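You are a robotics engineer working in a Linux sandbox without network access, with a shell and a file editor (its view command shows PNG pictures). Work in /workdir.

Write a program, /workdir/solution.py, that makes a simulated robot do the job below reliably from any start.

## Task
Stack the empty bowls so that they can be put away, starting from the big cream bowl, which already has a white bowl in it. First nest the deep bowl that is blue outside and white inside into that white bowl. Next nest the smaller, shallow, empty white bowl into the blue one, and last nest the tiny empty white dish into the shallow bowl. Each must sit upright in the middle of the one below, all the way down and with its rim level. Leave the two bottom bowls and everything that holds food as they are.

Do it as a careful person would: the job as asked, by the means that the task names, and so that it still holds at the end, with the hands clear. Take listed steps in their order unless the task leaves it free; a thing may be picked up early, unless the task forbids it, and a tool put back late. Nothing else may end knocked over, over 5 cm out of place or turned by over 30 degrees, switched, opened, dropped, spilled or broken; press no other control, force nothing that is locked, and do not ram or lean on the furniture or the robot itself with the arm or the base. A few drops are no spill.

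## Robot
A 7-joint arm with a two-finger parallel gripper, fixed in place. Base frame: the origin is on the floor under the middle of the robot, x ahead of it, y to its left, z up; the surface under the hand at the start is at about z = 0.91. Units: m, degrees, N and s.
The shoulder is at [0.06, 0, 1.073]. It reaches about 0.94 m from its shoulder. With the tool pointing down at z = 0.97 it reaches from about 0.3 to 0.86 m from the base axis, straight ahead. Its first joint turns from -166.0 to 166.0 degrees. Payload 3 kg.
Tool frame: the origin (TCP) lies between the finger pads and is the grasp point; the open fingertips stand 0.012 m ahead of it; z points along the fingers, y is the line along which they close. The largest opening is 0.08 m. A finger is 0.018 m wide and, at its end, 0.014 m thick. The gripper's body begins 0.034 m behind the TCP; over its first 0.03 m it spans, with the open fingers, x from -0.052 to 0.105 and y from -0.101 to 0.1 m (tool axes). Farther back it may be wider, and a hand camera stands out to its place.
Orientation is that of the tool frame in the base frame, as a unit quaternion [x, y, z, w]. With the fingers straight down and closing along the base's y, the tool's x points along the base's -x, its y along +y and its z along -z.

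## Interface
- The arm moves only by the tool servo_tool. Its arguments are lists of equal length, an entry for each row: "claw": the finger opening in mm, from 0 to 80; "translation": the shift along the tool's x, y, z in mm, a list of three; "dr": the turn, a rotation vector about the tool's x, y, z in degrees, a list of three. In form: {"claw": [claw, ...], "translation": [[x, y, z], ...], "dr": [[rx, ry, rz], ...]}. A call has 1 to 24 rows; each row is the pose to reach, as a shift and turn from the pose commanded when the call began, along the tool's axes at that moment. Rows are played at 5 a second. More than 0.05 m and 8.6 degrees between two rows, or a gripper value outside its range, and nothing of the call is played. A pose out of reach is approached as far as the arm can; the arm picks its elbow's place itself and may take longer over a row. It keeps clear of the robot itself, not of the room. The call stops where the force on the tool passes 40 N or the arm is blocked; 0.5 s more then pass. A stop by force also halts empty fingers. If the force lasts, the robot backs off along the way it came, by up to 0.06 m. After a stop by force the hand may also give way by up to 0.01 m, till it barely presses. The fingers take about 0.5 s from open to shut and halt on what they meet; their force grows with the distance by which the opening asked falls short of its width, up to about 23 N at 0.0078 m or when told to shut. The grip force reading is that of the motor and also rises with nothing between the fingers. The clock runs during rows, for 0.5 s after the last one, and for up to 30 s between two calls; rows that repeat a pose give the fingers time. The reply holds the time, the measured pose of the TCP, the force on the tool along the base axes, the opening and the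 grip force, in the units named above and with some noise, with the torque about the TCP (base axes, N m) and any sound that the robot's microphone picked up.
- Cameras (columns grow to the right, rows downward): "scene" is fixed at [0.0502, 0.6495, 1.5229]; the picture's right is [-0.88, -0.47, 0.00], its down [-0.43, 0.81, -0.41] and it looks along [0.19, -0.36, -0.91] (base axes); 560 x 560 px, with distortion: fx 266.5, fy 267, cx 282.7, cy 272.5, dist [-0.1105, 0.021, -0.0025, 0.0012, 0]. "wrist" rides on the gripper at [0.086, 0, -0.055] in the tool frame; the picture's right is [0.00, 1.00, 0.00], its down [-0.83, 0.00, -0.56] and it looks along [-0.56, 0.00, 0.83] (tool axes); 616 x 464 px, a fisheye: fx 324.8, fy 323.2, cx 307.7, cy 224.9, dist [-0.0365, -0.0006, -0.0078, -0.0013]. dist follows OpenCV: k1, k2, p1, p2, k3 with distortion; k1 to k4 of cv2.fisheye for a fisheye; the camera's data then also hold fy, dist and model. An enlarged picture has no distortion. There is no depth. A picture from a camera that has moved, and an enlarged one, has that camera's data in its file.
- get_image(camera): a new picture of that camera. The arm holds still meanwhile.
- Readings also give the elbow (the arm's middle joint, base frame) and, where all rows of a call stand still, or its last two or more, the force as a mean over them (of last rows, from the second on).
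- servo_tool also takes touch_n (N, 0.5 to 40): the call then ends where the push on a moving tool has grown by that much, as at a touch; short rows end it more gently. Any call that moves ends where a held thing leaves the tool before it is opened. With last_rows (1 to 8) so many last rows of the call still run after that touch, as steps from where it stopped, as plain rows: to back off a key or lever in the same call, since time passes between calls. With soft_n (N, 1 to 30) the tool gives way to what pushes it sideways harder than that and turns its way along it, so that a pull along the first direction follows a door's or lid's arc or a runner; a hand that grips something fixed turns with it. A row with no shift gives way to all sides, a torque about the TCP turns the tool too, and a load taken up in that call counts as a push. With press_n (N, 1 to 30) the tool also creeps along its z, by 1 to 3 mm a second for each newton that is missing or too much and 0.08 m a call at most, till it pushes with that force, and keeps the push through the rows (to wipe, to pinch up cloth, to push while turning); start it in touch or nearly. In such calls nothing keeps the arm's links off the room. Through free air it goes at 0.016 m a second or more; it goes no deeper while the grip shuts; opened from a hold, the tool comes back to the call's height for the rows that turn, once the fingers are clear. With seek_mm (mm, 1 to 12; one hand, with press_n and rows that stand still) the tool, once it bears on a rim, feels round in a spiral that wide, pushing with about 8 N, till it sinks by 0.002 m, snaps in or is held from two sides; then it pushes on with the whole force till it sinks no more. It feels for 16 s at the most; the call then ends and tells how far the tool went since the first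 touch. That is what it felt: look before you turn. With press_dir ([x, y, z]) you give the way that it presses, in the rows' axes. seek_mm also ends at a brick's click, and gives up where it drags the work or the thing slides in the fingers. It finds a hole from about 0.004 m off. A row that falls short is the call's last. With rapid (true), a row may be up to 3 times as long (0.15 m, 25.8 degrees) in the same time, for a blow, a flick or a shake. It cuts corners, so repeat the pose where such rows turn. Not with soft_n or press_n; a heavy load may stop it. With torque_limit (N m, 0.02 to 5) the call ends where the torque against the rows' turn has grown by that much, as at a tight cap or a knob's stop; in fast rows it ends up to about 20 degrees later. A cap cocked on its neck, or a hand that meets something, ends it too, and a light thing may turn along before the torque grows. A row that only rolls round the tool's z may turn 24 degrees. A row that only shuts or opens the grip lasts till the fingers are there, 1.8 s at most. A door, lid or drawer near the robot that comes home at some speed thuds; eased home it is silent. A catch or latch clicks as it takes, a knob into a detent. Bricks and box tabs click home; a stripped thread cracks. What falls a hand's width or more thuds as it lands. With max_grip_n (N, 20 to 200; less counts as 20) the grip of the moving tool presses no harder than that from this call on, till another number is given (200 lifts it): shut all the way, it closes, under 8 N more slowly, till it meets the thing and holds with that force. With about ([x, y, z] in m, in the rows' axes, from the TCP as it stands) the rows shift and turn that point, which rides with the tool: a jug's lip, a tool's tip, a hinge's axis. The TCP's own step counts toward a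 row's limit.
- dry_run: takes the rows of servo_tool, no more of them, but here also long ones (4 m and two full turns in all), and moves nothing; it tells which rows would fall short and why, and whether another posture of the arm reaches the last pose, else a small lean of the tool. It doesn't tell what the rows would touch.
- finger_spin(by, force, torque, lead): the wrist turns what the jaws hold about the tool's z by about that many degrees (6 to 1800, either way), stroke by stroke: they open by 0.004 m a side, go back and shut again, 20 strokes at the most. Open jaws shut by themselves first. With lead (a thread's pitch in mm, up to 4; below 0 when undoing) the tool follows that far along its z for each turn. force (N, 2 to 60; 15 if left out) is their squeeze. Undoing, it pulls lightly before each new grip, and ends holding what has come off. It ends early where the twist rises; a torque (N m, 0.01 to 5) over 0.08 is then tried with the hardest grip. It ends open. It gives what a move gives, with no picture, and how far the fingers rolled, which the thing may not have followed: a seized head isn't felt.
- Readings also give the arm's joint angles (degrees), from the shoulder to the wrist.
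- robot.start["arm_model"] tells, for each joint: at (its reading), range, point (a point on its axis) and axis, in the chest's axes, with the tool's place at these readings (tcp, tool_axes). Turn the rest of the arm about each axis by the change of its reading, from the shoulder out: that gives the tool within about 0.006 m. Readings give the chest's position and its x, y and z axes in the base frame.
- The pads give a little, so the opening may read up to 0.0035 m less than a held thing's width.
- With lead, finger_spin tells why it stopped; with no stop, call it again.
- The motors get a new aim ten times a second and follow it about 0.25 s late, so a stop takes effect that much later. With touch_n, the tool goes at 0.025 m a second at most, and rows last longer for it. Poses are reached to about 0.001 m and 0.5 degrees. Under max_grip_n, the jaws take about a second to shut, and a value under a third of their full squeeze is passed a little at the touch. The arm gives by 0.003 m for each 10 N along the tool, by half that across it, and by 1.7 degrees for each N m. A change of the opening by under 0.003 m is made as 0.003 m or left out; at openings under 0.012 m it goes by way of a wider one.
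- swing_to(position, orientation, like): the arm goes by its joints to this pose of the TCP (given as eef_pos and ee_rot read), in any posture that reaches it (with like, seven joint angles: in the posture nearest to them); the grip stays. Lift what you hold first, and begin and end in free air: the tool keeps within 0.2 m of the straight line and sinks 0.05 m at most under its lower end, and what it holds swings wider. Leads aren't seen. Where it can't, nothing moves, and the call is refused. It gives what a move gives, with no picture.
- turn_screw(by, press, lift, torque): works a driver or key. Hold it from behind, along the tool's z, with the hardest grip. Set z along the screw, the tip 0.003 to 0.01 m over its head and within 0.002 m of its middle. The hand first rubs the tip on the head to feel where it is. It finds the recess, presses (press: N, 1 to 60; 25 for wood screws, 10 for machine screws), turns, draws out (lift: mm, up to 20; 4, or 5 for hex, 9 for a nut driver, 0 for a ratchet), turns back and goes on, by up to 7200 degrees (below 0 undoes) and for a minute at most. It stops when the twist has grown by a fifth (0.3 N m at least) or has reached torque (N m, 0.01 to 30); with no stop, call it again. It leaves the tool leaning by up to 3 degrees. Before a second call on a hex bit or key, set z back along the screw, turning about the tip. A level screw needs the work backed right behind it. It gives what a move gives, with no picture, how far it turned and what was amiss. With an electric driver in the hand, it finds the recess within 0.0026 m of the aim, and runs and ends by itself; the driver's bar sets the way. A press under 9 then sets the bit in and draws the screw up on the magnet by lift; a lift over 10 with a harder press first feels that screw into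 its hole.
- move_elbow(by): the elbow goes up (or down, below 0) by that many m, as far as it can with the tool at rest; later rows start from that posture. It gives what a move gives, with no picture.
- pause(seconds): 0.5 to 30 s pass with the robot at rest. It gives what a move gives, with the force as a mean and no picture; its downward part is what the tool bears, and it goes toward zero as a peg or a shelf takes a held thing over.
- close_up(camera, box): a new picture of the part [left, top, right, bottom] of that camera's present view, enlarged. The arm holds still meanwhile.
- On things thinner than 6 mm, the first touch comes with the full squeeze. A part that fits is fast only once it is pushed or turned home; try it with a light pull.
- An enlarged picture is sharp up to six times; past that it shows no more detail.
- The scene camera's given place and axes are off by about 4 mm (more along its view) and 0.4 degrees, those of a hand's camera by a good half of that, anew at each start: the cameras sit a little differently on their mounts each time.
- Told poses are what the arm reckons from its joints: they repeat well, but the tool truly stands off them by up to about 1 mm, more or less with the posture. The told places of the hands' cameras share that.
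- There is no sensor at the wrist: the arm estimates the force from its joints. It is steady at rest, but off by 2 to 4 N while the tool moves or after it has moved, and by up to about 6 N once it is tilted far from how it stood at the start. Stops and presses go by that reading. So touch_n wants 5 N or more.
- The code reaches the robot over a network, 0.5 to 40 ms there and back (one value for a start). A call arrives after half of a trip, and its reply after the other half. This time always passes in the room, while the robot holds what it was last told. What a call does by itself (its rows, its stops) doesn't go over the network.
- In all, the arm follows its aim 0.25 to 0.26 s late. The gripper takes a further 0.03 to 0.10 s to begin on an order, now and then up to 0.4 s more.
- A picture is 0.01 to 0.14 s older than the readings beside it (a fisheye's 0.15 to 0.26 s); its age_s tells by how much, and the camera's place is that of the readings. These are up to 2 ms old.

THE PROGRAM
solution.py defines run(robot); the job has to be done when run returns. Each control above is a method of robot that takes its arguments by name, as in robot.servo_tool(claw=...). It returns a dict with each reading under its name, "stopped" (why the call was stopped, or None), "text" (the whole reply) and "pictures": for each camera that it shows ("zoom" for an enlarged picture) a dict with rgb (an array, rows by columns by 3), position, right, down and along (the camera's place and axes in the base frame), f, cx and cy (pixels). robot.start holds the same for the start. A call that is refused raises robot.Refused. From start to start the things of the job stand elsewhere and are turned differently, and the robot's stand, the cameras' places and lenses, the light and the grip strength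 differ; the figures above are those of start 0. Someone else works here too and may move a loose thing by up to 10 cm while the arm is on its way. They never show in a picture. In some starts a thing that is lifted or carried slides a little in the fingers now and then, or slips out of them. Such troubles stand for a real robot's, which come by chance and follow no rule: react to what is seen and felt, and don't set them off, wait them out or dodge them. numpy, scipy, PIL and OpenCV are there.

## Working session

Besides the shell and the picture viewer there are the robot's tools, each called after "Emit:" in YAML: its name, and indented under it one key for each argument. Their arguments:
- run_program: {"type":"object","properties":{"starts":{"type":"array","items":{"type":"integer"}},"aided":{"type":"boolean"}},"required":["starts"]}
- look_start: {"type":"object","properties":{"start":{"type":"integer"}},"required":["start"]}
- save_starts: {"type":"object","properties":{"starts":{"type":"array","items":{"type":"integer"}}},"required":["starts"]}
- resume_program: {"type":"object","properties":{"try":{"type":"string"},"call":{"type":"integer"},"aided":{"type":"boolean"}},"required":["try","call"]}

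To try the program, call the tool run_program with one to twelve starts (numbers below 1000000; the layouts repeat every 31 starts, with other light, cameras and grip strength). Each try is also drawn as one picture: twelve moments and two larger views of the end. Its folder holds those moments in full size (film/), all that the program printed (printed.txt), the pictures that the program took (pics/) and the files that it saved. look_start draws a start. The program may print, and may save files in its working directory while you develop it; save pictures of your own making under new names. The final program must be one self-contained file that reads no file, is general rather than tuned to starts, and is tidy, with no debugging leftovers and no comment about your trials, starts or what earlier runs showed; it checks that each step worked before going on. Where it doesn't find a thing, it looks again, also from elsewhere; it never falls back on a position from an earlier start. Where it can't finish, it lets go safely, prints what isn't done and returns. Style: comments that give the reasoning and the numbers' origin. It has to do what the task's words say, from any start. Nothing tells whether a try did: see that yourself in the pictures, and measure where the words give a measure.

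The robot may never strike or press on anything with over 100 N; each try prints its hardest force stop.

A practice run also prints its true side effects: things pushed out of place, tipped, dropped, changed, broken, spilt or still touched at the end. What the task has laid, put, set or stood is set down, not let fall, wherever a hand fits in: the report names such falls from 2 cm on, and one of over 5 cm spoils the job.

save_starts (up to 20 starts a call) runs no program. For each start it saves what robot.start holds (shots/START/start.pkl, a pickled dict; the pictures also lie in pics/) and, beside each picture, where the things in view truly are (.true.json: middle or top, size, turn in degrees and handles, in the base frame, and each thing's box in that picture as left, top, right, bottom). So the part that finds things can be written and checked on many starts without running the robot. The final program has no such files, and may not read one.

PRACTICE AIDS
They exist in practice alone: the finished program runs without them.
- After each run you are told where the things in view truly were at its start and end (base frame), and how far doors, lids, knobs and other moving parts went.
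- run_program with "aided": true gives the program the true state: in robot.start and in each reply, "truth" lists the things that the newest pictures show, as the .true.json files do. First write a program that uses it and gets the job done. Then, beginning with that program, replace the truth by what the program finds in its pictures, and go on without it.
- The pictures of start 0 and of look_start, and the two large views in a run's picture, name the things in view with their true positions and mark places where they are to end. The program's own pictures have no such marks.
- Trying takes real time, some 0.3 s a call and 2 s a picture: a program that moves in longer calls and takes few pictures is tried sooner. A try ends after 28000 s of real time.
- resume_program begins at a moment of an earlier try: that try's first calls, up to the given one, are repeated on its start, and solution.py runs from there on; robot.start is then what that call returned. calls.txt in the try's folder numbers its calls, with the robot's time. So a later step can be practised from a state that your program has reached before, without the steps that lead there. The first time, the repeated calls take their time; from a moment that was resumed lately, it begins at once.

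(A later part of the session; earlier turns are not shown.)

```bash
cd /workdir
cat > dev/motion.py <<'E'
import numpy as np
import cv2
from scipy.spatial.transform import Rotation as Rot

SHOULDER = np.array([0.06, 0.0])
UP = np.array([0.0, 0.0, 1.0])
FINGERS_DOWN = Rot.from_matrix(np.diag([-1.0, 1.0, -1.0]))


def unit(v):
    return v / np.linalg.norm(v)


def bearing(p):
    return np.degrees(np.arctan2(p[1] - SHOULDER[1], p[0] - SHOULDER[0]))


def reach(p):
    return np.linalg.norm(p[:2] - SHOULDER)


def polar(angle, radius, z):
    a = np.radians(angle)
    return np.array([SHOULDER[0] + radius * np.cos(a), SHOULDER[1] + radius * np.sin(a), z])


def attitude(yaw, roll=0.0, pitch=0.0):
    lean = Rot.from_rotvec([roll, pitch, 0.0], degrees=True)
    return (Rot.from_euler("z", yaw, degrees=True) * FINGERS_DOWN * lean).as_matrix()


def angles(p, R):
    q = (FINGERS_DOWN.inv() * Rot.from_matrix(R)).as_quat()
    middle = bearing(p) + 45.0
    yaw = middle + (-2 * np.degrees(np.arctan2(q[2], q[3])) - middle + 180) % 360 - 180
    return np.array([yaw, *Rot.from_matrix(attitude(yaw).T @ R).as_rotvec(degrees=True)[:2]])


class Arm:
    def __init__(self, robot):
        self.robot, self.reading, self.claw = robot, robot.start, 80.0

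    @property
    def p(self):
        return np.array(self.reading["eef_pos"], float)

    @property
    def R(self):
        return Rot.from_quat(self.reading["ee_rot"]).as_matrix()

    @property
    def width(self):
        return 1000 * self.reading["grip_width"]

    def rows(self, poses):
        p0, R0 = self.p, self.R
        return dict(claw=[self.claw] * len(poses),
                    translation=[(1000 * R0.T @ (p - p0)).tolist() for p, _ in poses],
                    dr=[Rot.from_matrix(R0.T @ R).as_rotvec(degrees=True).tolist() for _, R in poses])

    def can_follow(self, poses):
        return "fall short" not in self.robot.dry_run(**self.rows(poses))["text"]

    def follow(self, pose_at, step=0.04, turn=7.5, **guard):
        fine = [pose_at(f) for f in np.linspace(0, 1, 11)]
        rows = 10 * max(max(np.linalg.norm(b[0] - a[0]) / step, Rot.from_matrix(a[1].T @ b[1]).magnitude() / np.radians(turn)) for a, b in zip(fine, fine[1:]))
        t = np.linspace(0, 1, int(np.ceil(1.5 * rows)) + 2)[1:]
        poses = [pose_at(f) for f in t * t * (3 - 2 * t)] + [fine[-1]]
        for part in np.array_split(np.arange(len(poses)), (len(poses) + 23) // 24):
            self.reading = self.robot.servo_tool(**self.rows([poses[i] for i in part]), **guard)
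            if self.reading["stopped"] or "out of reach" in self.reading["text"]:
                return False
        return True

    def line(self, p, R, about=np.zeros(3), start=None):
        p0, R0 = start or (self.p, self.R)
        a0, a1 = angles(p0, R0), angles(p, R)
        c0, c1 = p0 + R0 @ about, p + R @ about

        def pose_at(f):
            Rf = attitude(*(a0 + f * (a1 - a0)))
            return c0 + f * (c1 - c0) - Rf @ about, Rf
        return pose_at

    def move(self, p, R=None, **how):
        return self.follow(self.line(np.asarray(p, float), self.R if R is None else R), **how)

    def waypoint(self, p=None, R=None):
        p, R = (self.p, self.R) if p is None else (p, R)
        return np.array([bearing(p), reach(p), p[2], *angles(p, R)])

    def grip(self, *claws):
        self.claw = claws[-1]
        n = len(claws)
        self.reading = self.robot.servo_tool(claw=list(claws), translation=[[0, 0, 0]] * n, dr=[[0, 0, 0]] * n)


def arc(w0, w1):
    def pose_at(f):
        w = w0 + f * (w1 - w0)
        return polar(*w[:3]), attitude(*w[3:])
    return pose_at


def leave_start(arm):
    w0 = arm.waypoint()
    b = min(w0[0], 70.0)
    home = np.array([b, 0.5, 1.25, b, 0, 0])
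    routes = [[w0, [w0[0], max(w0[1], 0.5), 1.25, w0[3], 0, 0], home]]
    for out, far, high in ((160, 0.55, 1.8), (175, 0.55, 1.8), (160, 0.5, 1.8), (160, 0.6, 1.84)):
        routes.append([w0, [w0[0], far, 1.28, w0[3], 0, 0], [out, 0.5, 1.32, out - 70, 0, 0], [out, 0.45, 1.55, out - 20, 0, -45],
                       [out, 0.33, high, out, 0, -90], [b, 0.33, high, b, 0, -90], [b, 0.5, 1.5, b, 0, -45], home])
    for route in routes:
        legs = [arc(np.array(a, float), np.array(b, float)) for a, b in zip(route, route[1:])]
        n = 24 // len(legs)
        if arm.can_follow([leg(f) for leg in legs for f in np.arange(1, n + 1) / n]):
            if len(route) > 3: print("over the mast")
            return all(arm.follow(leg) for leg in legs)
    return False
E
cat > dev/e6.py <<'E'
import pickle
def run(robot):
    a=Arm(robot); log=[]; known={}; out=open('notes.txt','w')
    def note(T):
        for t in T:
            if 'centre' not in t: continue
            if t['name']=='cereal bowl':
                k='white' if abs(t['centre'][2]-0.952)<.0025 and t.get('tilt',0)<9 else 'blue'
            else: k={'serving bowl':'cream','small white bowl':'sh','sauce dish':'dish'}.get(t['name'])
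            if k:
                if k in known and known[k]['centre'][2]<.945 and t['centre'][2]<.945 and np.linalg.norm(np.subtract(known[k]['centre'],t['centre']))>.02: print('moved',k,known[k]['centre'],t['centre'],a.reading['eef_pos'])
                known[k]=t
    def snap(tag,cam='wrist'):
        r=robot.get_image(camera=cam); pic=r['pictures'][cam]; note(r['truth'])
        log.append(dict(tag=tag,cam=cam,pic={k:v for k,v in pic.items() if k!='rgb'},jpg=cv2.imencode('.png',pic['rgb'])[1],truth=r['truth'],known=dict(known),state={k:v for k,v in a.reading.items() if k not in('pictures','truth')}))
    def show(tag,k):
        note(a.reading['truth']); t=known[k]; print(tag,'t',a.reading['t'],a.reading['eef_pos'],'Fz',a.reading['wrist_force'][2],'w',a.width,k,t['centre'],t.get('tilt'),a.reading['stopped'],file=out)
    def go(p,R,**kw):
        ok=a.move(p,R,**kw)
        if not ok and 'touch_n' not in kw: print('fail',np.round(p,3),a.reading['eef_pos'],a.reading['stopped'],a.reading.get('out of reach, approached as far as the arm can'))
        return ok
    def inspect(tag,c):
        c=np.array(c); y=bearing(c); rc=np.clip(reach(c)-.1,.35,.48); a.claw=80
        for i,(du,dv) in enumerate([(0.02,-.07),(-.04,0),(0.02,.07)]):
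            R=attitude(y,0,10); cam=polar(y,rc+du,1.29)+dv*attitude(y)[:,1]
            p=cam-R@np.array([.086,0,-.055])
            if not a.follow(arc(a.waypoint(),a.waypoint(p,R))): print('look fail',tag,a.reading['text'][-250:])
            snap(f'{tag}{i}')
    try:
        note(robot.start['truth'])
        if not leave_start(a): print('no way')
        snap('scene0','scene'); snap('home')
        inspect('first',known['cream']['centre'] if 'cream' in known else [.4,.25,0])
        if 'cream' not in known: inspect('first2',[.35,-.3,0])
        for k,rw,h,depth,w0,w1,zr in [('blue',.0735,.068,.020,30,0,1.011),('sh',0,.041,.020,55,80,.992),('dish',0,.025,.011,22,80,.982)]:
            for attempt in range(3):
                if k not in known: inspect('search',[.4,.4,0])
                c=np.array(known[k]['centre']); inspect(k+'_look',c)
                snap(k+'_scene','scene')
                C=np.array(known['cream']['centre']); c=np.array(known[k]['centre'])
                def pose(c,zrim,yaw):
                    if k=='blue':
                        u=attitude(yaw)[:,1]; R=attitude(yaw,18)
                        return np.array([*(c[:2]+u[:2]*rw),zrim])+R[:,2]*(depth-.012),R
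                    return np.array([*c[:2],zrim-depth+.012]),attitude(yaw)
                yaw=bearing(c)+(20 if k=='blue' else 0)
                if k=='dish' and np.linalg.norm(C-c)<.26:
                    w=np.degrees(np.arctan2(*(C-c)[1::-1])); yaw=bearing(c)+45+(w-bearing(c)-45+180)%360-180; yaw=np.clip(yaw,bearing(c)-95,bearing(c)+185)
                a.claw=w0
                for i in range(6):
                    c=np.array(known[k]['centre']); g,R=pose(c,.91+h,yaw)
                    if i==0: go([g[0],g[1],1.11],R); snap(k+'_high')
                    go(g-R[:,2]*(depth+.025),R); snap(k+'_pre'); show('pre',k)
                    if np.linalg.norm(np.array(known[k]['centre'])-c)<.0015: break
                go(g,R,step=.012); a.grip(w1); snap(k+'_grip'); show('grip',k)
                held=lambda: (a.width>1.5 if k=='blue' else a.width<78)
                ok=go([g[0],g[1],g[2]+.03],R,step=.012) and held(); snap(k+'_lift'); show('lift',k)
                zc=1.035+h
                ok=ok and go([g[0],g[1],zc],R,step=.025) and held()
                W=np.array(known['white']['centre']); g2,R2=pose(W,zr,bearing(W)+(20 if k=='blue' else 0))
                ok=ok and go([g2[0],g2[1],zc],R2,step=.03) and held(); snap(k+'_over'); show('over',k)
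                if ok:
                    d=np.array(known[k]['centre'])-W-[0,0,zc-g2[2]+zr-h/2-W[2]]
                    if np.abs(d).max()>.0035 or known[k]['tilt']>3: print('slid',k,d.round(3),known[k]['tilt'],a.width)
                    ok=go(g2+[0,0,.02],R2,step=.015) and held(); snap(k+'_near'); show('near',k)
                if not ok:
                    print('LOST',k,a.width); a.reading=robot.pause(seconds=1); snap(k+'_lost'); show('lost',k); print(known[k]['centre'],known[k]['tilt']); a.grip(w0); go([a.p[0],a.p[1],1.12],a.R); continue
                go(g2-[0,0,.004],R2,step=.005,touch_n=5); snap(k+'_touch'); show('touch',k)
                if k=='blue': a.grip(16)
                else:
                    mode=int(robot.start['eef_pos'][0]*1e4)%3
                    if mode==0: go(a.p+[0,0,.0015],R2); a.grip(w0)
                    elif mode==1: w=a.width; a.grip(*np.linspace(w+6,w-9,6))
                    else: a.grip(a.width-6)
                    if k=='dish': snap('rel'); print('mode',mode,np.subtract(known[k]['centre'],known['sh']['centre']).round(3))
                go(a.p-a.R[:,2]*.05,R2,step=.012); snap(k+'_off'); show('off',k)
                go([a.p[0],a.p[1],1.15],R2); inspect(k+'_check',W); show('check',k)
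                break
    finally:
        pickle.dump(log,open('log.pkl','wb')); out.close()
E
cat dev/motion.py dev/e6.py > solution.py; python3 - <<'E'
import sys; sys.path.insert(0,'/workdir/dev')
from motion import *
for a in [(30,18,0),(160,0,-90),(-20,5,10),(220,18,0)]: print(a,angles(polar(70,.5,1),attitude(*a)))
E
```

```text
(30, 18, 0) [ 3.00000000e+01  1.80000000e+01 -8.36851787e-16]
(160, 0, -90) [ 1.60000000e+02 -3.79927884e-15 -9.00000000e+01]
(-20, 5, 10) [-20.   5.  10.]
(220, 18, 0) [2.20000000e+02 1.80000000e+01 9.83597204e-16]
```

Emit:
run_program:
  starts: [3,4,5,6,22,26]
  aided: true

```text
start 3: the program ran to its end; ended at 134 s after 111 calls; force stops 0; side effects: none; picture: runs/012_start3/film.png
truly, at the start (base frame, m): cereal bowl middle [0.046, 0.47, 0.944], turned 15.0 degrees; rice bowl top [0.346, 0.347, 0.926], turned -45.0 degrees; small white bowl middle [0.135, 0.675, 0.931], turned -45.0 degrees; rice bowl top [0.046, 0.47, 0.918], turned 15.0 degrees; sauce dish middle [0.244, 0.543, 0.923], turned -101.0 degrees; white bowl top [0.135, 0.675, 0.916], turned -45.0 degrees; lid middle [-0.01, 0.81, 1.163], turned -42.0 degrees; peeled chestnut middle [-0.111, 0.672, 0.963], turned -159.0 degrees; peeled chestnut middle [-0.087, 0.675, 0.952], turned -143.0 degrees; peeled chestnut middle [-0.123, 0.694, 0.973], turned 136.0 degrees; peeled chestnut middle [-0.09, 0.701, 0.966], turned -50.0 degrees; peeled chestnut middle [-0.067, 0.706, 0.962], turned -152.0 degrees; peeled chestnut middle [-0.105, 0.67, 0.94], turned -28.0 degrees; peeled chestnut middle [-0.135, 0.663, 0.944], turned 141.0 degrees; peeled chestnut middle [-0.112, 0.719, 0.973], turned -144.0 degrees; peeled chestnut middle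 [-0.146, 0.71, 0.973], turned 82.0 degrees
truly, at the end (base frame, m): cereal bowl middle [0.346, 0.347, 0.977], turned -28.0 degrees; rice bowl top [0.346, 0.347, 0.926], turned -45.0 degrees; small white bowl middle [0.347, 0.348, 0.972], turned -78.0 degrees; rice bowl top [0.346, 0.347, 0.951], turned -28.0 degrees; sauce dish middle [0.345, 0.346, 0.97], turned -20.0 degrees; white bowl top [0.347, 0.348, 0.957], turned -78.0 degrees; serving bowl middle [0.346, 0.347, 0.96], turned -45.0 degrees; cereal bowl middle [0.346, 0.347, 0.952], turned -45.0 degrees; lid middle [0.557, 0.292, 1.093], turned -45.0 degrees; soy sauce bottle middle [0.557, 0.292, 1.004], turned -45.0 degrees; goji berry dish middle [0.399, 0.647, 0.928], turned -45.0 degrees; dial middle [0.65, 0.34, 0.958], turned to 0.0 degrees (shut 0.0, open 355.0)
truly, parts that move: dial turns from 0 (shut) to 355 (open) degrees: 0 at the start, 0 to 0 on the way, 0 at the end; front right burner knob turns from 0 (shut) to 270 (open) degrees: 180 at the start, 180 to 180 on the way, 180 at the end; cutlery drawer slides from 0 (shut) to 420 (open) mm: 0 at the start, 0 to 0 on the way, 0 at the end
mode 2 [-0.002 -0.002 -0.002]

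start 4: the program ran to its end; ended at 161 s after 121 calls; force stops 0; side effects: none; picture: runs/012_start4/film.png
truly, at the start (base frame, m): cereal bowl middle [0.042, 0.54, 0.944], turned -64.0 degrees; rice bowl top [0.346, 0.417, 0.926], turned -45.0 degrees; small white bowl middle [0.135, 0.746, 0.931], turned -45.0 degrees; rice bowl top [0.042, 0.54, 0.918], turned -64.0 degrees; sauce dish middle [0.218, 0.598, 0.923], turned -16.0 degrees; white bowl top [0.135, 0.746, 0.916], turned -45.0 degrees; spring onion piece middle [-0.343, 0.559, 0.954], turned 22.0 degrees; spring onion piece middle [-0.358, 0.558, 0.955], turned 28.0 degrees; ginger slice middle [-0.375, 0.544, 0.952], turned -45.0 degrees; garlic clove middle [-0.398, 0.53, 0.954], turned -114.0 degrees; spring onion piece middle [-0.377, 0.564, 0.956], turned -164.0 degrees; clay pot middle [-0.389, 0.601, 0.993], turned -45.0 degrees; front right burner knob middle [-0.248, 0.477, 0.866], turned to 180.0 degrees (shut 0.0, open 270.0); spring onion piece middle [-0.43, 0.542, 0.959], turned 140.0 degrees; ginger slice middle [-0.443, 0.529, 0.963], turned -56.0 degrees; rear right burner knob middle [-0.331, 0.394, 0.866], turned to 0.0 degrees (shut 0.0, open 270.0)
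truly, at the end (base frame, m): cereal bowl middle [0.346, 0.416, 0.977], turned -104.0 degrees; rice bowl top [0.346, 0.417, 0.926], turned -45.0 degrees; small white bowl middle [0.346, 0.416, 0.972], turned -74.0 degrees; rice bowl top [0.346, 0.416, 0.951], turned -104.0 degrees; sauce dish middle [0.346, 0.416, 0.97], turned 60.0 degrees; white bowl top [0.346, 0.416, 0.957], turned -74.0 degrees; serving bowl middle [0.346, 0.417, 0.96], turned -45.0 degrees; cereal bowl middle [0.346, 0.417, 0.952], turned -45.0 degrees; lid middle [0.557, 0.362, 1.093], turned -45.0 degrees; soy sauce bottle middle [0.557, 0.362, 1.004], turned -45.0 degrees; goji berry dish middle [0.399, 0.718, 0.928], turned -45.0 degrees
truly, parts that move: front right burner knob turns from 0 (shut) to 270 (open) degrees: 180 at the start, 180 to 180 on the way, 180 at the end; rear right burner knob turns from 0 (shut) to 270 (open) degrees: 0 at the start, 0 to 0 on the way, 0 at the end; dial turns from 0 (shut) to 355 (open) degrees: 0 at the start, 0 to 0 on the way, 0 at the end; cutlery drawer slides from 0 (shut) to 420 (open) mm: 0 at the start, 0 to 0 on the way, 0 at the end
over the mast
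mode 0 [ 0.     0.    -0.002]

start 5: the program ran to its end; ended at 143 s after 113 calls; force stops 0; side effects: none; picture: runs/012_start5/film.png
truly, at the start (base frame, m): cereal bowl middle [0.081, 0.463, 0.944], turned -107.0 degrees; rice bowl top [0.346, 0.346, 0.926], turned -45.0 degrees; small white bowl middle [0.135, 0.675, 0.931], turned -45.0 degrees; rice bowl top [0.081, 0.463, 0.918], turned -107.0 degrees; sauce dish middle [0.229, 0.591, 0.923], turned 153.0 degrees; white bowl top [0.135, 0.675, 0.916], turned -45.0 degrees; lid middle [0.557, 0.291, 1.093], turned -45.0 degrees; serving bowl middle [0.346, 0.346, 0.96], turned -45.0 degrees; cereal bowl middle [0.346, 0.346, 0.952], turned -45.0 degrees; soy sauce bottle middle [0.557, 0.291, 1.004], turned -45.0 degrees; dial middle [0.651, 0.339, 0.958], turned to 0.0 degrees (shut 0.0, open 355.0)
truly, at the end (base frame, m): cereal bowl middle [0.345, 0.346, 0.977], turned -145.0 degrees; rice bowl top [0.346, 0.347, 0.926], turned -45.0 degrees; small white bowl middle [0.345, 0.346, 0.972], turned -78.0 degrees; rice bowl top [0.345, 0.346, 0.951], turned -145.0 degrees; sauce dish middle [0.346, 0.348, 0.969], turned 132.0 degrees; white bowl top [0.346, 0.346, 0.957], turned -78.0 degrees; serving bowl middle [0.346, 0.346, 0.96], turned -45.0 degrees; cereal bowl middle [0.346, 0.347, 0.952], turned -45.0 degrees; lid middle [0.557, 0.291, 1.093], turned -45.0 degrees; soy sauce bottle middle [0.557, 0.291, 1.004], turned -45.0 degrees; goji berry dish middle [0.4, 0.647, 0.928], turned -45.0 degrees
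truly, parts that move: dial turns from 0 (shut) to 355 (open) degrees: 0 at the start, 0 to 0 on the way, 0 at the end; kitchen scale tare button slides from 0 (shut) to 2 (open) mm: -0 at the start, -0 to -0 on the way, -0 at the end; front right burner knob turns from 0 (shut) to 270 (open) degrees: 180 at the start, 180 to 180 on the way, 180 at the end
moved blue [0.081, 0.463, 0.944] [0.087, 0.52, 0.944] [-0.0003, 0.4368, 1.013]
mode 1 [ 0.001  0.002 -0.003]

start 6: the program ran to its end; ended at 153 s after 135 calls; force stops 0; side effects: sauce dish is still touched; picture: runs/012_start6/film.png
truly, at the start (base frame, m): cereal bowl middle [0.0, 0.619, 0.944], turned -138.0 degrees; rice bowl top [0.346, 0.417, 0.926], turned -45.0 degrees; small white bowl middle [0.135, 0.746, 0.931], turned -45.0 degrees; rice bowl top [0.0, 0.619, 0.918], turned -138.0 degrees; sauce dish middle [0.206, 0.631, 0.923], turned -8.0 degrees; white bowl top [0.135, 0.746, 0.916], turned -45.0 degrees; serving bowl middle [0.346, 0.417, 0.96], turned -45.0 degrees; cereal bowl middle [0.346, 0.417, 0.952], turned -45.0 degrees; lid middle [0.557, 0.362, 1.093], turned -45.0 degrees; soy sauce bottle middle [0.557, 0.362, 1.004], turned -45.0 degrees
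truly, at the end (base frame, m): cereal bowl middle [0.346, 0.417, 0.977], turned 176.0 degrees; rice bowl top [0.346, 0.417, 0.926], turned -45.0 degrees; small white bowl middle [0.346, 0.417, 0.972], turned -74.0 degrees; rice bowl top [0.346, 0.417, 0.951], turned 176.0 degrees; sauce dish middle [0.285, 0.452, 1.205], turned 66.0 degrees; white bowl top [0.345, 0.417, 0.957], turned -74.0 degrees; serving bowl middle [0.346, 0.417, 0.96], turned -45.0 degrees; cereal bowl middle [0.346, 0.417, 0.952], turned -45.0 degrees; lid middle [0.557, 0.362, 1.093], turned -45.0 degrees; soy sauce bottle middle [0.557, 0.362, 1.004], turned -45.0 degrees; goji berry dish middle [0.4, 0.718, 0.928], turned -45.0 degrees
truly, parts that move: dial turns from 0 (shut) to 355 (open) degrees: 0 at the start, 0 to 0 on the way, 0 at the end; front right burner knob turns from 0 (shut) to 270 (open) degrees: 180 at the start, 180 to 180 on the way, 180 at the end; cutlery drawer slides from 0 (shut) to 420 (open) mm: 0 at the start, 0 to 0 on the way, 0 at the end
moved blue [0.0, 0.619, 0.944] [0.071, 0.55, 0.944] [-0.0767, 0.5826, 1.0127]
fail [0.007 0.519 1.103] [0.0067, 0.519, 1.0843] stopped in row 6: the held thing left the tool; the commanded pose is now the measured one None
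LOST blue 0.0
[0.015, 0.52, 0.944] 0
mode 2 [ 0.001  0.001 -0.002]

start 22: the program ran to its end; ended at 145 s after 113 calls; force stops 0; side effects: sauce dish is still touched; picture: runs/012_start22/film.png
truly, at the start (base frame, m): cereal bowl middle [0.349, 0.466, 0.944], turned -173.0 degrees; rice bowl top [0.44, 0.05, 0.926], turned -90.0 degrees; small white bowl middle [0.349, 0.287, 0.931], turned 124.0 degrees; rice bowl top [0.349, 0.466, 0.918], turned -173.0 degrees; sauce dish middle [0.574, 0.244, 0.923], turned 72.0 degrees; white bowl top [0.349, 0.287, 0.916], turned 124.0 degrees; lid middle [0.516, 0.63, 1.163], turned -87.0 degrees; peeled chestnut middle [0.366, 0.589, 0.952], turned 172.0 degrees; peeled chestnut middle [0.346, 0.604, 0.963], turned 156.0 degrees; peeled chestnut middle [0.402, 0.596, 0.962], turned 163.0 degrees; peeled chestnut middle [0.383, 0.609, 0.966], turned -95.0 degrees; peeled chestnut middle [0.354, 0.627, 0.973], turned 91.0 degrees; peeled chestnut middle [0.393, 0.598, 0.944], turned -26.0 degrees; peeled chestnut middle [0.324, 0.614, 0.944], turned 96.0 degrees; serving bowl middle [0.44, 0.05, 0.96], turned -90.0 degrees; peeled chestnut middle [0.379, 0.637, 0.973], turned 171.0 degrees
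truly, at the end (base frame, m): cereal bowl middle [0.441, 0.048, 0.977], turned 137.0 degrees; rice bowl top [0.44, 0.05, 0.926], turned -90.0 degrees; small white bowl middle [0.441, 0.048, 0.972], turned 88.0 degrees; rice bowl top [0.441, 0.048, 0.951], turned 137.0 degrees; sauce dish middle [0.49, 0.126, 1.206], turned -131.0 degrees; white bowl top [0.441, 0.049, 0.957], turned 88.0 degrees; serving bowl middle [0.44, 0.05, 0.96], turned -90.0 degrees; cereal bowl middle [0.44, 0.05, 0.952], turned -90.0 degrees; lid middle [0.55, -0.138, 1.093], turned -90.0 degrees; soy sauce bottle middle [0.55, -0.138, 1.004], turned -90.0 degrees; goji berry dish middle [0.69, 0.225, 0.928], turned -90.0 degrees; dial middle [0.65, -0.17, 0.958], turned to 0.0 degrees (shut 0.0, open 355.0); kitchen timer middle [0.65, -0.17, 0.927], turned -80.0 degrees
truly, parts that move: dial turns from 0 (shut) to 355 (open) degrees: 0 at the start, 0 to 0 on the way, 0 at the end
mode 2 [-0.001  0.002 -0.002]

start 26: the program ran to its end; ended at 152 s after 118 calls; force stops 0; side effects: none; picture: runs/012_start26/film.png
truly, at the start (base frame, m): cereal bowl middle [0.448, -0.018, 0.944], turned -155.0 degrees; rice bowl top [0.311, -0.311, 0.926], turned -135.0 degrees; small white bowl middle [0.64, -0.1, 0.931], turned -135.0 degrees; rice bowl top [0.448, -0.018, 0.918], turned -155.0 degrees; sauce dish middle [0.578, -0.235, 0.923], turned 47.0 degrees; white bowl top [0.64, -0.1, 0.916], turned -135.0 degrees; lid middle [0.775, 0.045, 1.163], turned -132.0 degrees; lid middle [0.814, 0.111, 1.153], turned -83.0 degrees; peeled chestnut middle [0.671, 0.102, 0.962], turned 118.0 degrees; oil bottle middle [0.775, 0.045, 1.039], turned -132.0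 degrees; peeled chestnut middle [0.666, 0.125, 0.966], turned -140.0 degrees; peeled chestnut middle [0.636, 0.147, 0.963], turned 111.0 degrees; peeled chestnut middle [0.658, 0.158, 0.973], turned 46.0 degrees; peeled chestnut middle [0.64, 0.122, 0.952], turned 127.0 degrees; peeled chestnut middle [0.683, 0.147, 0.973], turned 126.0 degrees; peeled chestnut middle [0.665, 0.11, 0.944], turned -71.0 degrees
truly, at the end (base frame, m): cereal bowl middle [0.31, -0.31, 0.977], turned 152.0 degrees; rice bowl top [0.311, -0.311, 0.926], turned -135.0 degrees; small white bowl middle [0.31, -0.31, 0.972], turned -177.0 degrees; rice bowl top [0.31, -0.31, 0.951], turned 152.0 degrees; sauce dish middle [0.31, -0.311, 0.97], turned 21.0 degrees; white bowl top [0.311, -0.31, 0.957], turned -177.0 degrees; serving bowl middle [0.311, -0.311, 0.96], turned -135.0 degrees; cereal bowl middle [0.311, -0.311, 0.952], turned -135.0 degrees; lid middle [0.256, -0.522, 1.093], turned -135.0 degrees; soy sauce bottle middle [0.256, -0.522, 1.004], turned -135.0 degrees; goji berry dish middle [0.612, -0.364, 0.928], turned -135.0 degrees; dial middle [0.304, -0.615, 0.958], turned to 0.0 degrees (shut 0.0, open 355.0); kitchen timer middle [0.304, -0.615, 0.927], turned -125.0 degrees
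truly, parts that move: dial turns from 0 (shut) to 355 (open) degrees: 0 at the start, 0 to 0 on the way, 0 at the end; front right burner knob turns from 0 (shut) to 270 (open) degrees: 180 at the start, 180 to 180 on the way, 180 at the end; cutlery drawer slides from 0 (shut) to 420 (open) mm: 0 at the start, 0 to 0 on the way, 0 at the end
slid blue [ 0.001  0.    -0.004] 2 4.1000000000000005
mode 1 [ 0.    -0.001 -0.002]
```

```bash
cd /workdir
head -9 runs/012_start6/notes.txt | cut -c1-140; cat > dev/data.py <<'E'
import pickle,glob,numpy as np,cv2
def load(run):
    L=pickle.load(open(f'/workdir/runs/{run}/log.pkl','rb'))
    for e in L: e['pic']['rgb']=cv2.imdecode(e['jpg'],cv2.IMREAD_UNCHANGED)
    return L
def runs(): return [f.split('/')[-2] for f in sorted(glob.glob('/workdir/runs/*/log.pkl')) if not f.split('/')[-2].startswith(('010','007_start4'))]
def montage(ims,cols,path='/workdir/pics/a.png',scale=1):
    h=max(i.shape[0] for i in ims); w=max(i.shape[1] for i in ims); rows=(len(ims)+cols-1)//cols
    M=np.zeros((rows*h,cols*w,3),np.uint8)
    for k,i in enumerate(ims):
        if i.ndim==2: i=np.dstack([i]*3)
        M[k//cols*h:k//cols*h+i.shape[0],k%cols*w:k%cols*w+i.shape[1]]=i
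    if scale!=1: M=cv2.resize(M,None,fx=scale,fy=scale,interpolation=cv2.INTER_AREA)
    cv2.imwrite(path,M[...,::-1])
E
python3 - <<'E'
import sys; sys.path.insert(0,'/workdir/dev')
from data import *
ims=[]
for r,tags in [('012_start4',['first1','blue_look1','sh_look1','dish_check1']),('012_start22',['home','blue_look0','sh_high','dish_look2']),('012_start26',['blue_high','blue_pre','sh_check0','dish_near'])]:
    L={e['tag']:e for e in load(r)}
    ims+=[L[t]['pic']['rgb'] for t in tags]
montage(ims,4,scale=.8)
E
```

```text
pre t 20.7 [-0.0767, 0.5826, 1.0127] Fz -1.7 w 30.3 blue [0.071, 0.55, 0.944] 0 None
pre t 22.4 [-0.0051, 0.5137, 1.0136] Fz -2.3 w 30.3 blue [0.071, 0.55, 0.944] 0 None
grip t 25.4 [0.0068, 0.5201, 0.9712] Fz 0.8 w 4.4 blue [0.071, 0.549, 0.944] 1 None
lift t 27.1 [0.007, 0.5186, 0.9994] Fz -6.3 w 4.4 blue [0.071, 0.548, 0.972] 0 None
over t 28.7 [0.0067, 0.519, 1.0843] Fz -0.9 w 0.0 blue [0.013, 0.521, 0.946] 3 stopped in row 6: the held thing left the tool; the commanded
lost t 30.2 [0.0067, 0.519, 1.0843] Fz -0.4 w 0.0 blue [0.015, 0.52, 0.944] 0 None
pre t 42.0 [-0.0619, 0.4841, 1.0132] Fz -0.6 w 30.599999999999998 blue [0.015, 0.52, 0.944] 0 None
grip t 45.1 [-0.0492, 0.4911, 0.9708] Fz 0.8 w 3.1 blue [0.016, 0.52, 0.945] 1 None
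lift t 46.8 [-0.0496, 0.4898, 0.9998] Fz -5.3 w 3.1 blue [0.015, 0.519, 0.973] 0 None
```

View /workdir/pics/a.png

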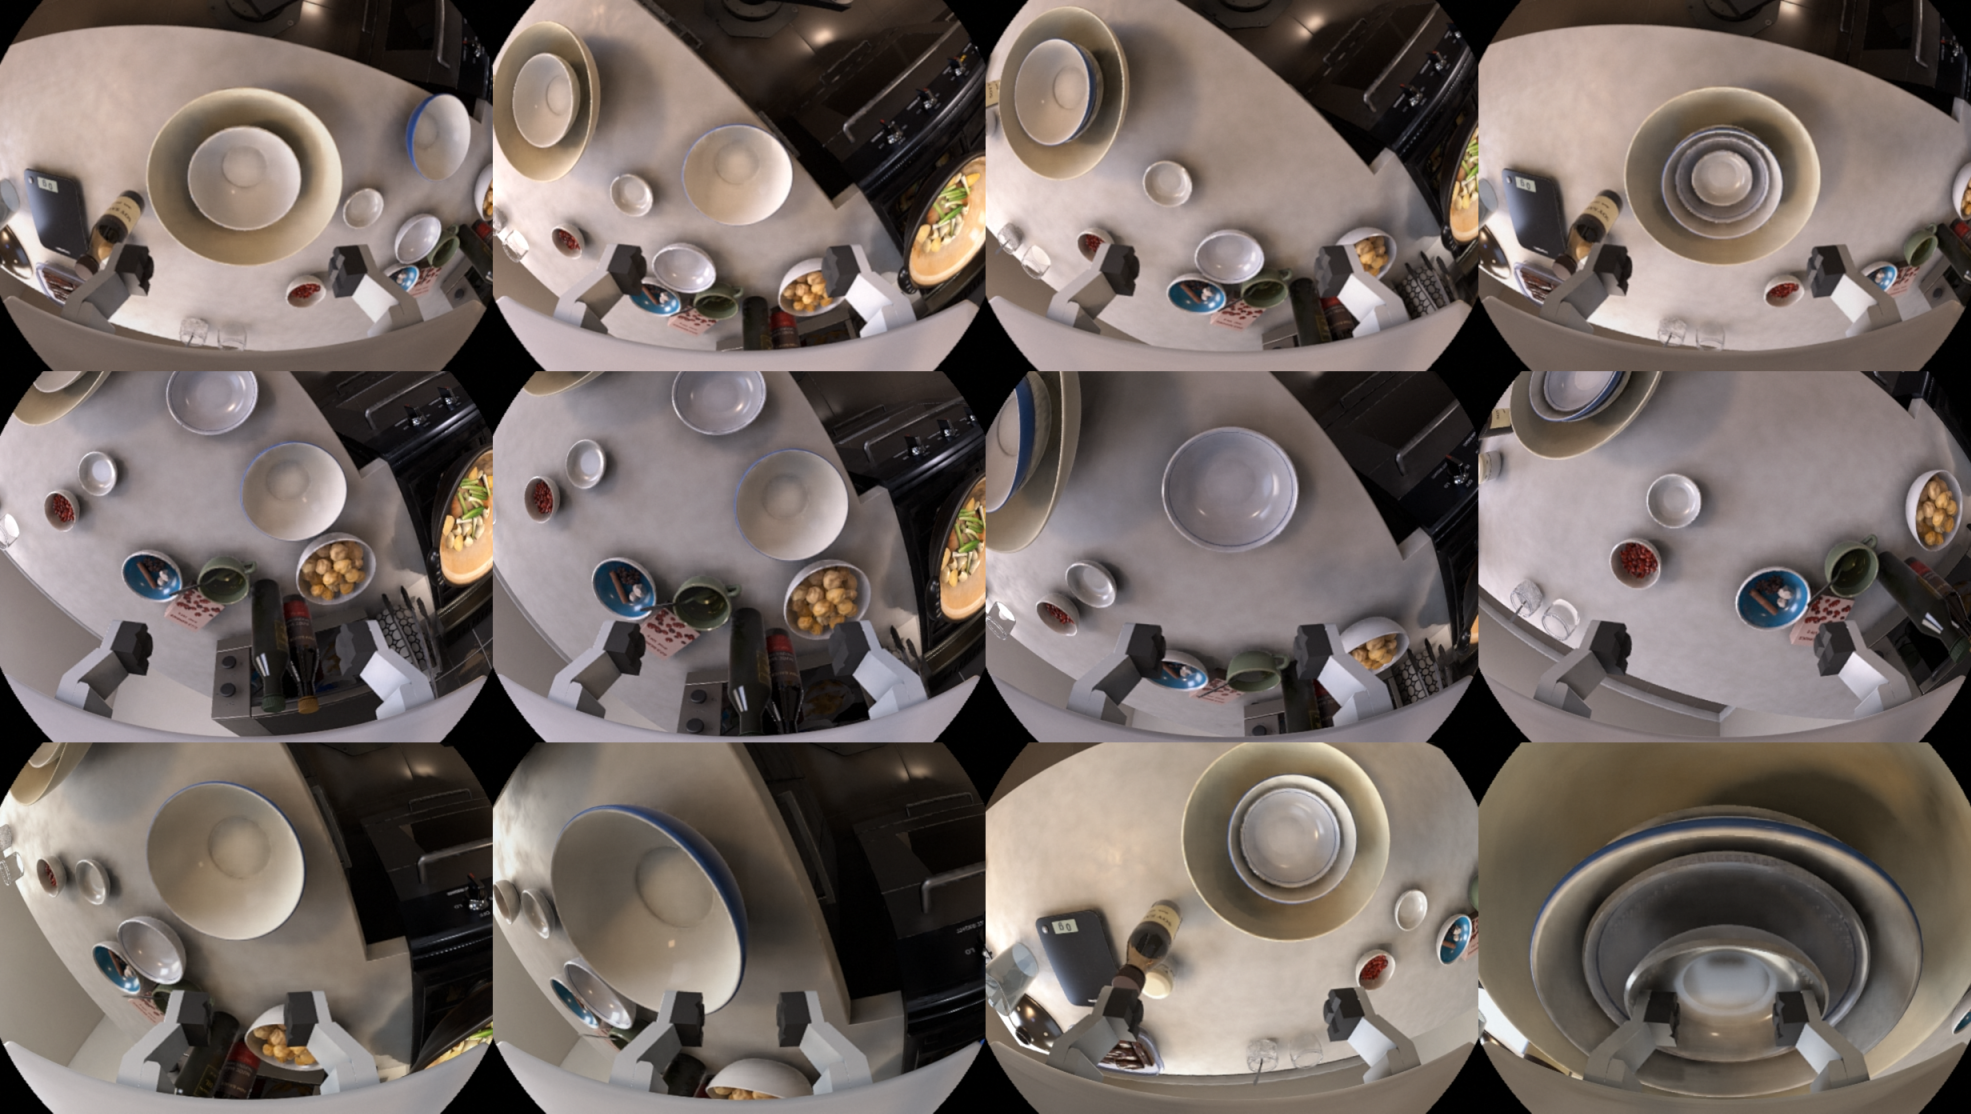

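```bash
cd /workdir && ls . dev runs pics && cat dev/motion.py
```

```text
.:
dev
ov.py
pics
runs
shots
solution.py
start0

dev:
data.py
e1.py
e2.py
e3.py
e4.py
e5.py
e6.py
fk.py
lib0.py
motion.py
prof.py

pics:
a.png
scenes0.png
scenes1.png
scenes2.png
scenes3.png
wrists0.png
wrists1.png
wrists2.png
wrists3.png

runs:
003_start0
004_start0
005_start0
006_start0
007_start1
007_start2
007_start4
007_start8
008_start15
008_start27
009_start15
009_start4
010_start15
011_start15
011_start7
012_start22
012_start26
012_start3
012_start4
012_start5
012_start6
import numpy as np
import cv2
from scipy.spatial.transform import Rotation as Rot

SHOULDER = np.array([0.06, 0.0])
UP = np.array([0.0, 0.0, 1.0])
FINGERS_DOWN = Rot.from_matrix(np.diag([-1.0, 1.0, -1.0]))


def unit(v):
    return v / np.linalg.norm(v)


def bearing(p):
    return np.degrees(np.arctan2(p[1] - SHOULDER[1], p[0] - SHOULDER[0]))


def reach(p):
    return np.linalg.norm(p[:2] - SHOULDER)


def polar(angle, radius, z):
    a = np.radians(angle)
    return np.array([SHOULDER[0] + radius * np.cos(a), SHOULDER[1] + radius * np.sin(a), z])


def attitude(yaw, roll=0.0, pitch=0.0):
    lean = Rot.from_rotvec([roll, pitch, 0.0], degrees=True)
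    return (Rot.from_euler("z", yaw, degrees=True) * FINGERS_DOWN * lean).as_matrix()


def angles(p, R):
    q = (FINGERS_DOWN.inv() * Rot.from_matrix(R)).as_quat()
    middle = bearing(p) + 45.0
    yaw = middle + (-2 * np.degrees(np.arctan2(q[2], q[3])) - middle + 180) % 360 - 180
    return np.array([yaw, *Rot.from_matrix(attitude(yaw).T @ R).as_rotvec(degrees=True)[:2]])


class Arm:
    def __init__(self, robot):
        self.robot, self.reading, self.claw = robot, robot.start, 80.0

    @property
    def p(self):
        return np.array(self.reading["eef_pos"], float)

    @property
    def R(self):
        return Rot.from_quat(self.reading["ee_rot"]).as_matrix()

    @property
    def width(self):
        return 1000 * self.reading["grip_width"]

    def rows(self, poses):
        p0, R0 = self.p, self.R
        return dict(claw=[self.claw] * len(poses),
                    translation=[(1000 * R0.T @ (p - p0)).tolist() for p, _ in poses],
                    dr=[Rot.from_matrix(R0.T @ R).as_rotvec(degrees=True).tolist() for _, R in poses])

    def can_follow(self, poses):
        return "fall short" not in self.robot.dry_run(**self.rows(poses))["text"]

    def follow(self, pose_at, step=0.04, turn=7.5, **guard):
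        fine = [pose_at(f) for f in np.linspace(0, 1, 11)]
        rows = 10 * max(max(np.linalg.norm(b[0] - a[0]) / step, Rot.from_matrix(a[1].T @ b[1]).magnitude() / np.radians(turn)) for a, b in zip(fine, fine[1:]))
        t = np.linspace(0, 1, int(np.ceil(1.5 * rows)) + 2)[1:]
        poses = [pose_at(f) for f in t * t * (3 - 2 * t)] + [fine[-1]]
        for part in np.array_split(np.arange(len(poses)), (len(poses) + 23) // 24):
            self.reading = self.robot.servo_tool(**self.rows([poses[i] for i in part]), **guard)
            if self.reading["stopped"] or "out of reach" in self.reading["text"]:
                return False
        return True

    def line(self, p, R, about=np.zeros(3), start=None):
        p0, R0 = start or (self.p, self.R)
        a0, a1 = angles(p0, R0), angles(p, R)
        c0, c1 = p0 + R0 @ about, p + R @ about

        def pose_at(f):
            Rf = attitude(*(a0 + f * (a1 - a0)))
            return c0 + f * (c1 - c0) - Rf @ about, Rf
        return pose_at

    def move(self, p, R=None, **how):
        return self.follow(self.line(np.asarray(p, float), self.R if R is None else R), **how)

    def waypoint(self, p=None, R=None):
        p, R = (self.p, self.R) if p is None else (p, R)
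        return np.array([bearing(p), reach(p), p[2], *angles(p, R)])

    def grip(self, *claws):
        self.claw = claws[-1]
        n = len(claws)
        self.reading = self.robot.servo_tool(claw=list(claws), translation=[[0, 0, 0]] * n, dr=[[0, 0, 0]] * n)


def arc(w0, w1):
    def pose_at(f):
        w = w0 + f * (w1 - w0)
        return polar(*w[:3]), attitude(*w[3:])
    return pose_at


def leave_start(arm):
    w0 = arm.waypoint()
    b = min(w0[0], 70.0)
    home = np.array([b, 0.5, 1.25, b, 0, 0])
    routes = [[w0, [w0[0], max(w0[1], 0.5), 1.25, w0[3], 0, 0], home]]
    for out, far, high in ((160, 0.55, 1.8), (175, 0.55, 1.8), (160, 0.5, 1.8), (160, 0.6, 1.84)):
        routes.append([w0, [w0[0], far, 1.28, w0[3], 0, 0], [out, 0.5, 1.32, out - 70, 0, 0], [out, 0.45, 1.55, out - 20, 0, -45],
                       [out, 0.33, high, out, 0, -90], [b, 0.33, high, b, 0, -90], [b, 0.5, 1.5, b, 0, -45], home])
    for route in routes:
        legs = [arc(np.array(a, float), np.array(b, float)) for a, b in zip(route, route[1:])]
        n = 24 // len(legs)
        if arm.can_follow([leg(f) for leg in legs for f in np.arange(1, n + 1) / n]):
            if len(route) > 3: print("over the mast")
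            return all(arm.follow(leg) for leg in legs)
    return False
```

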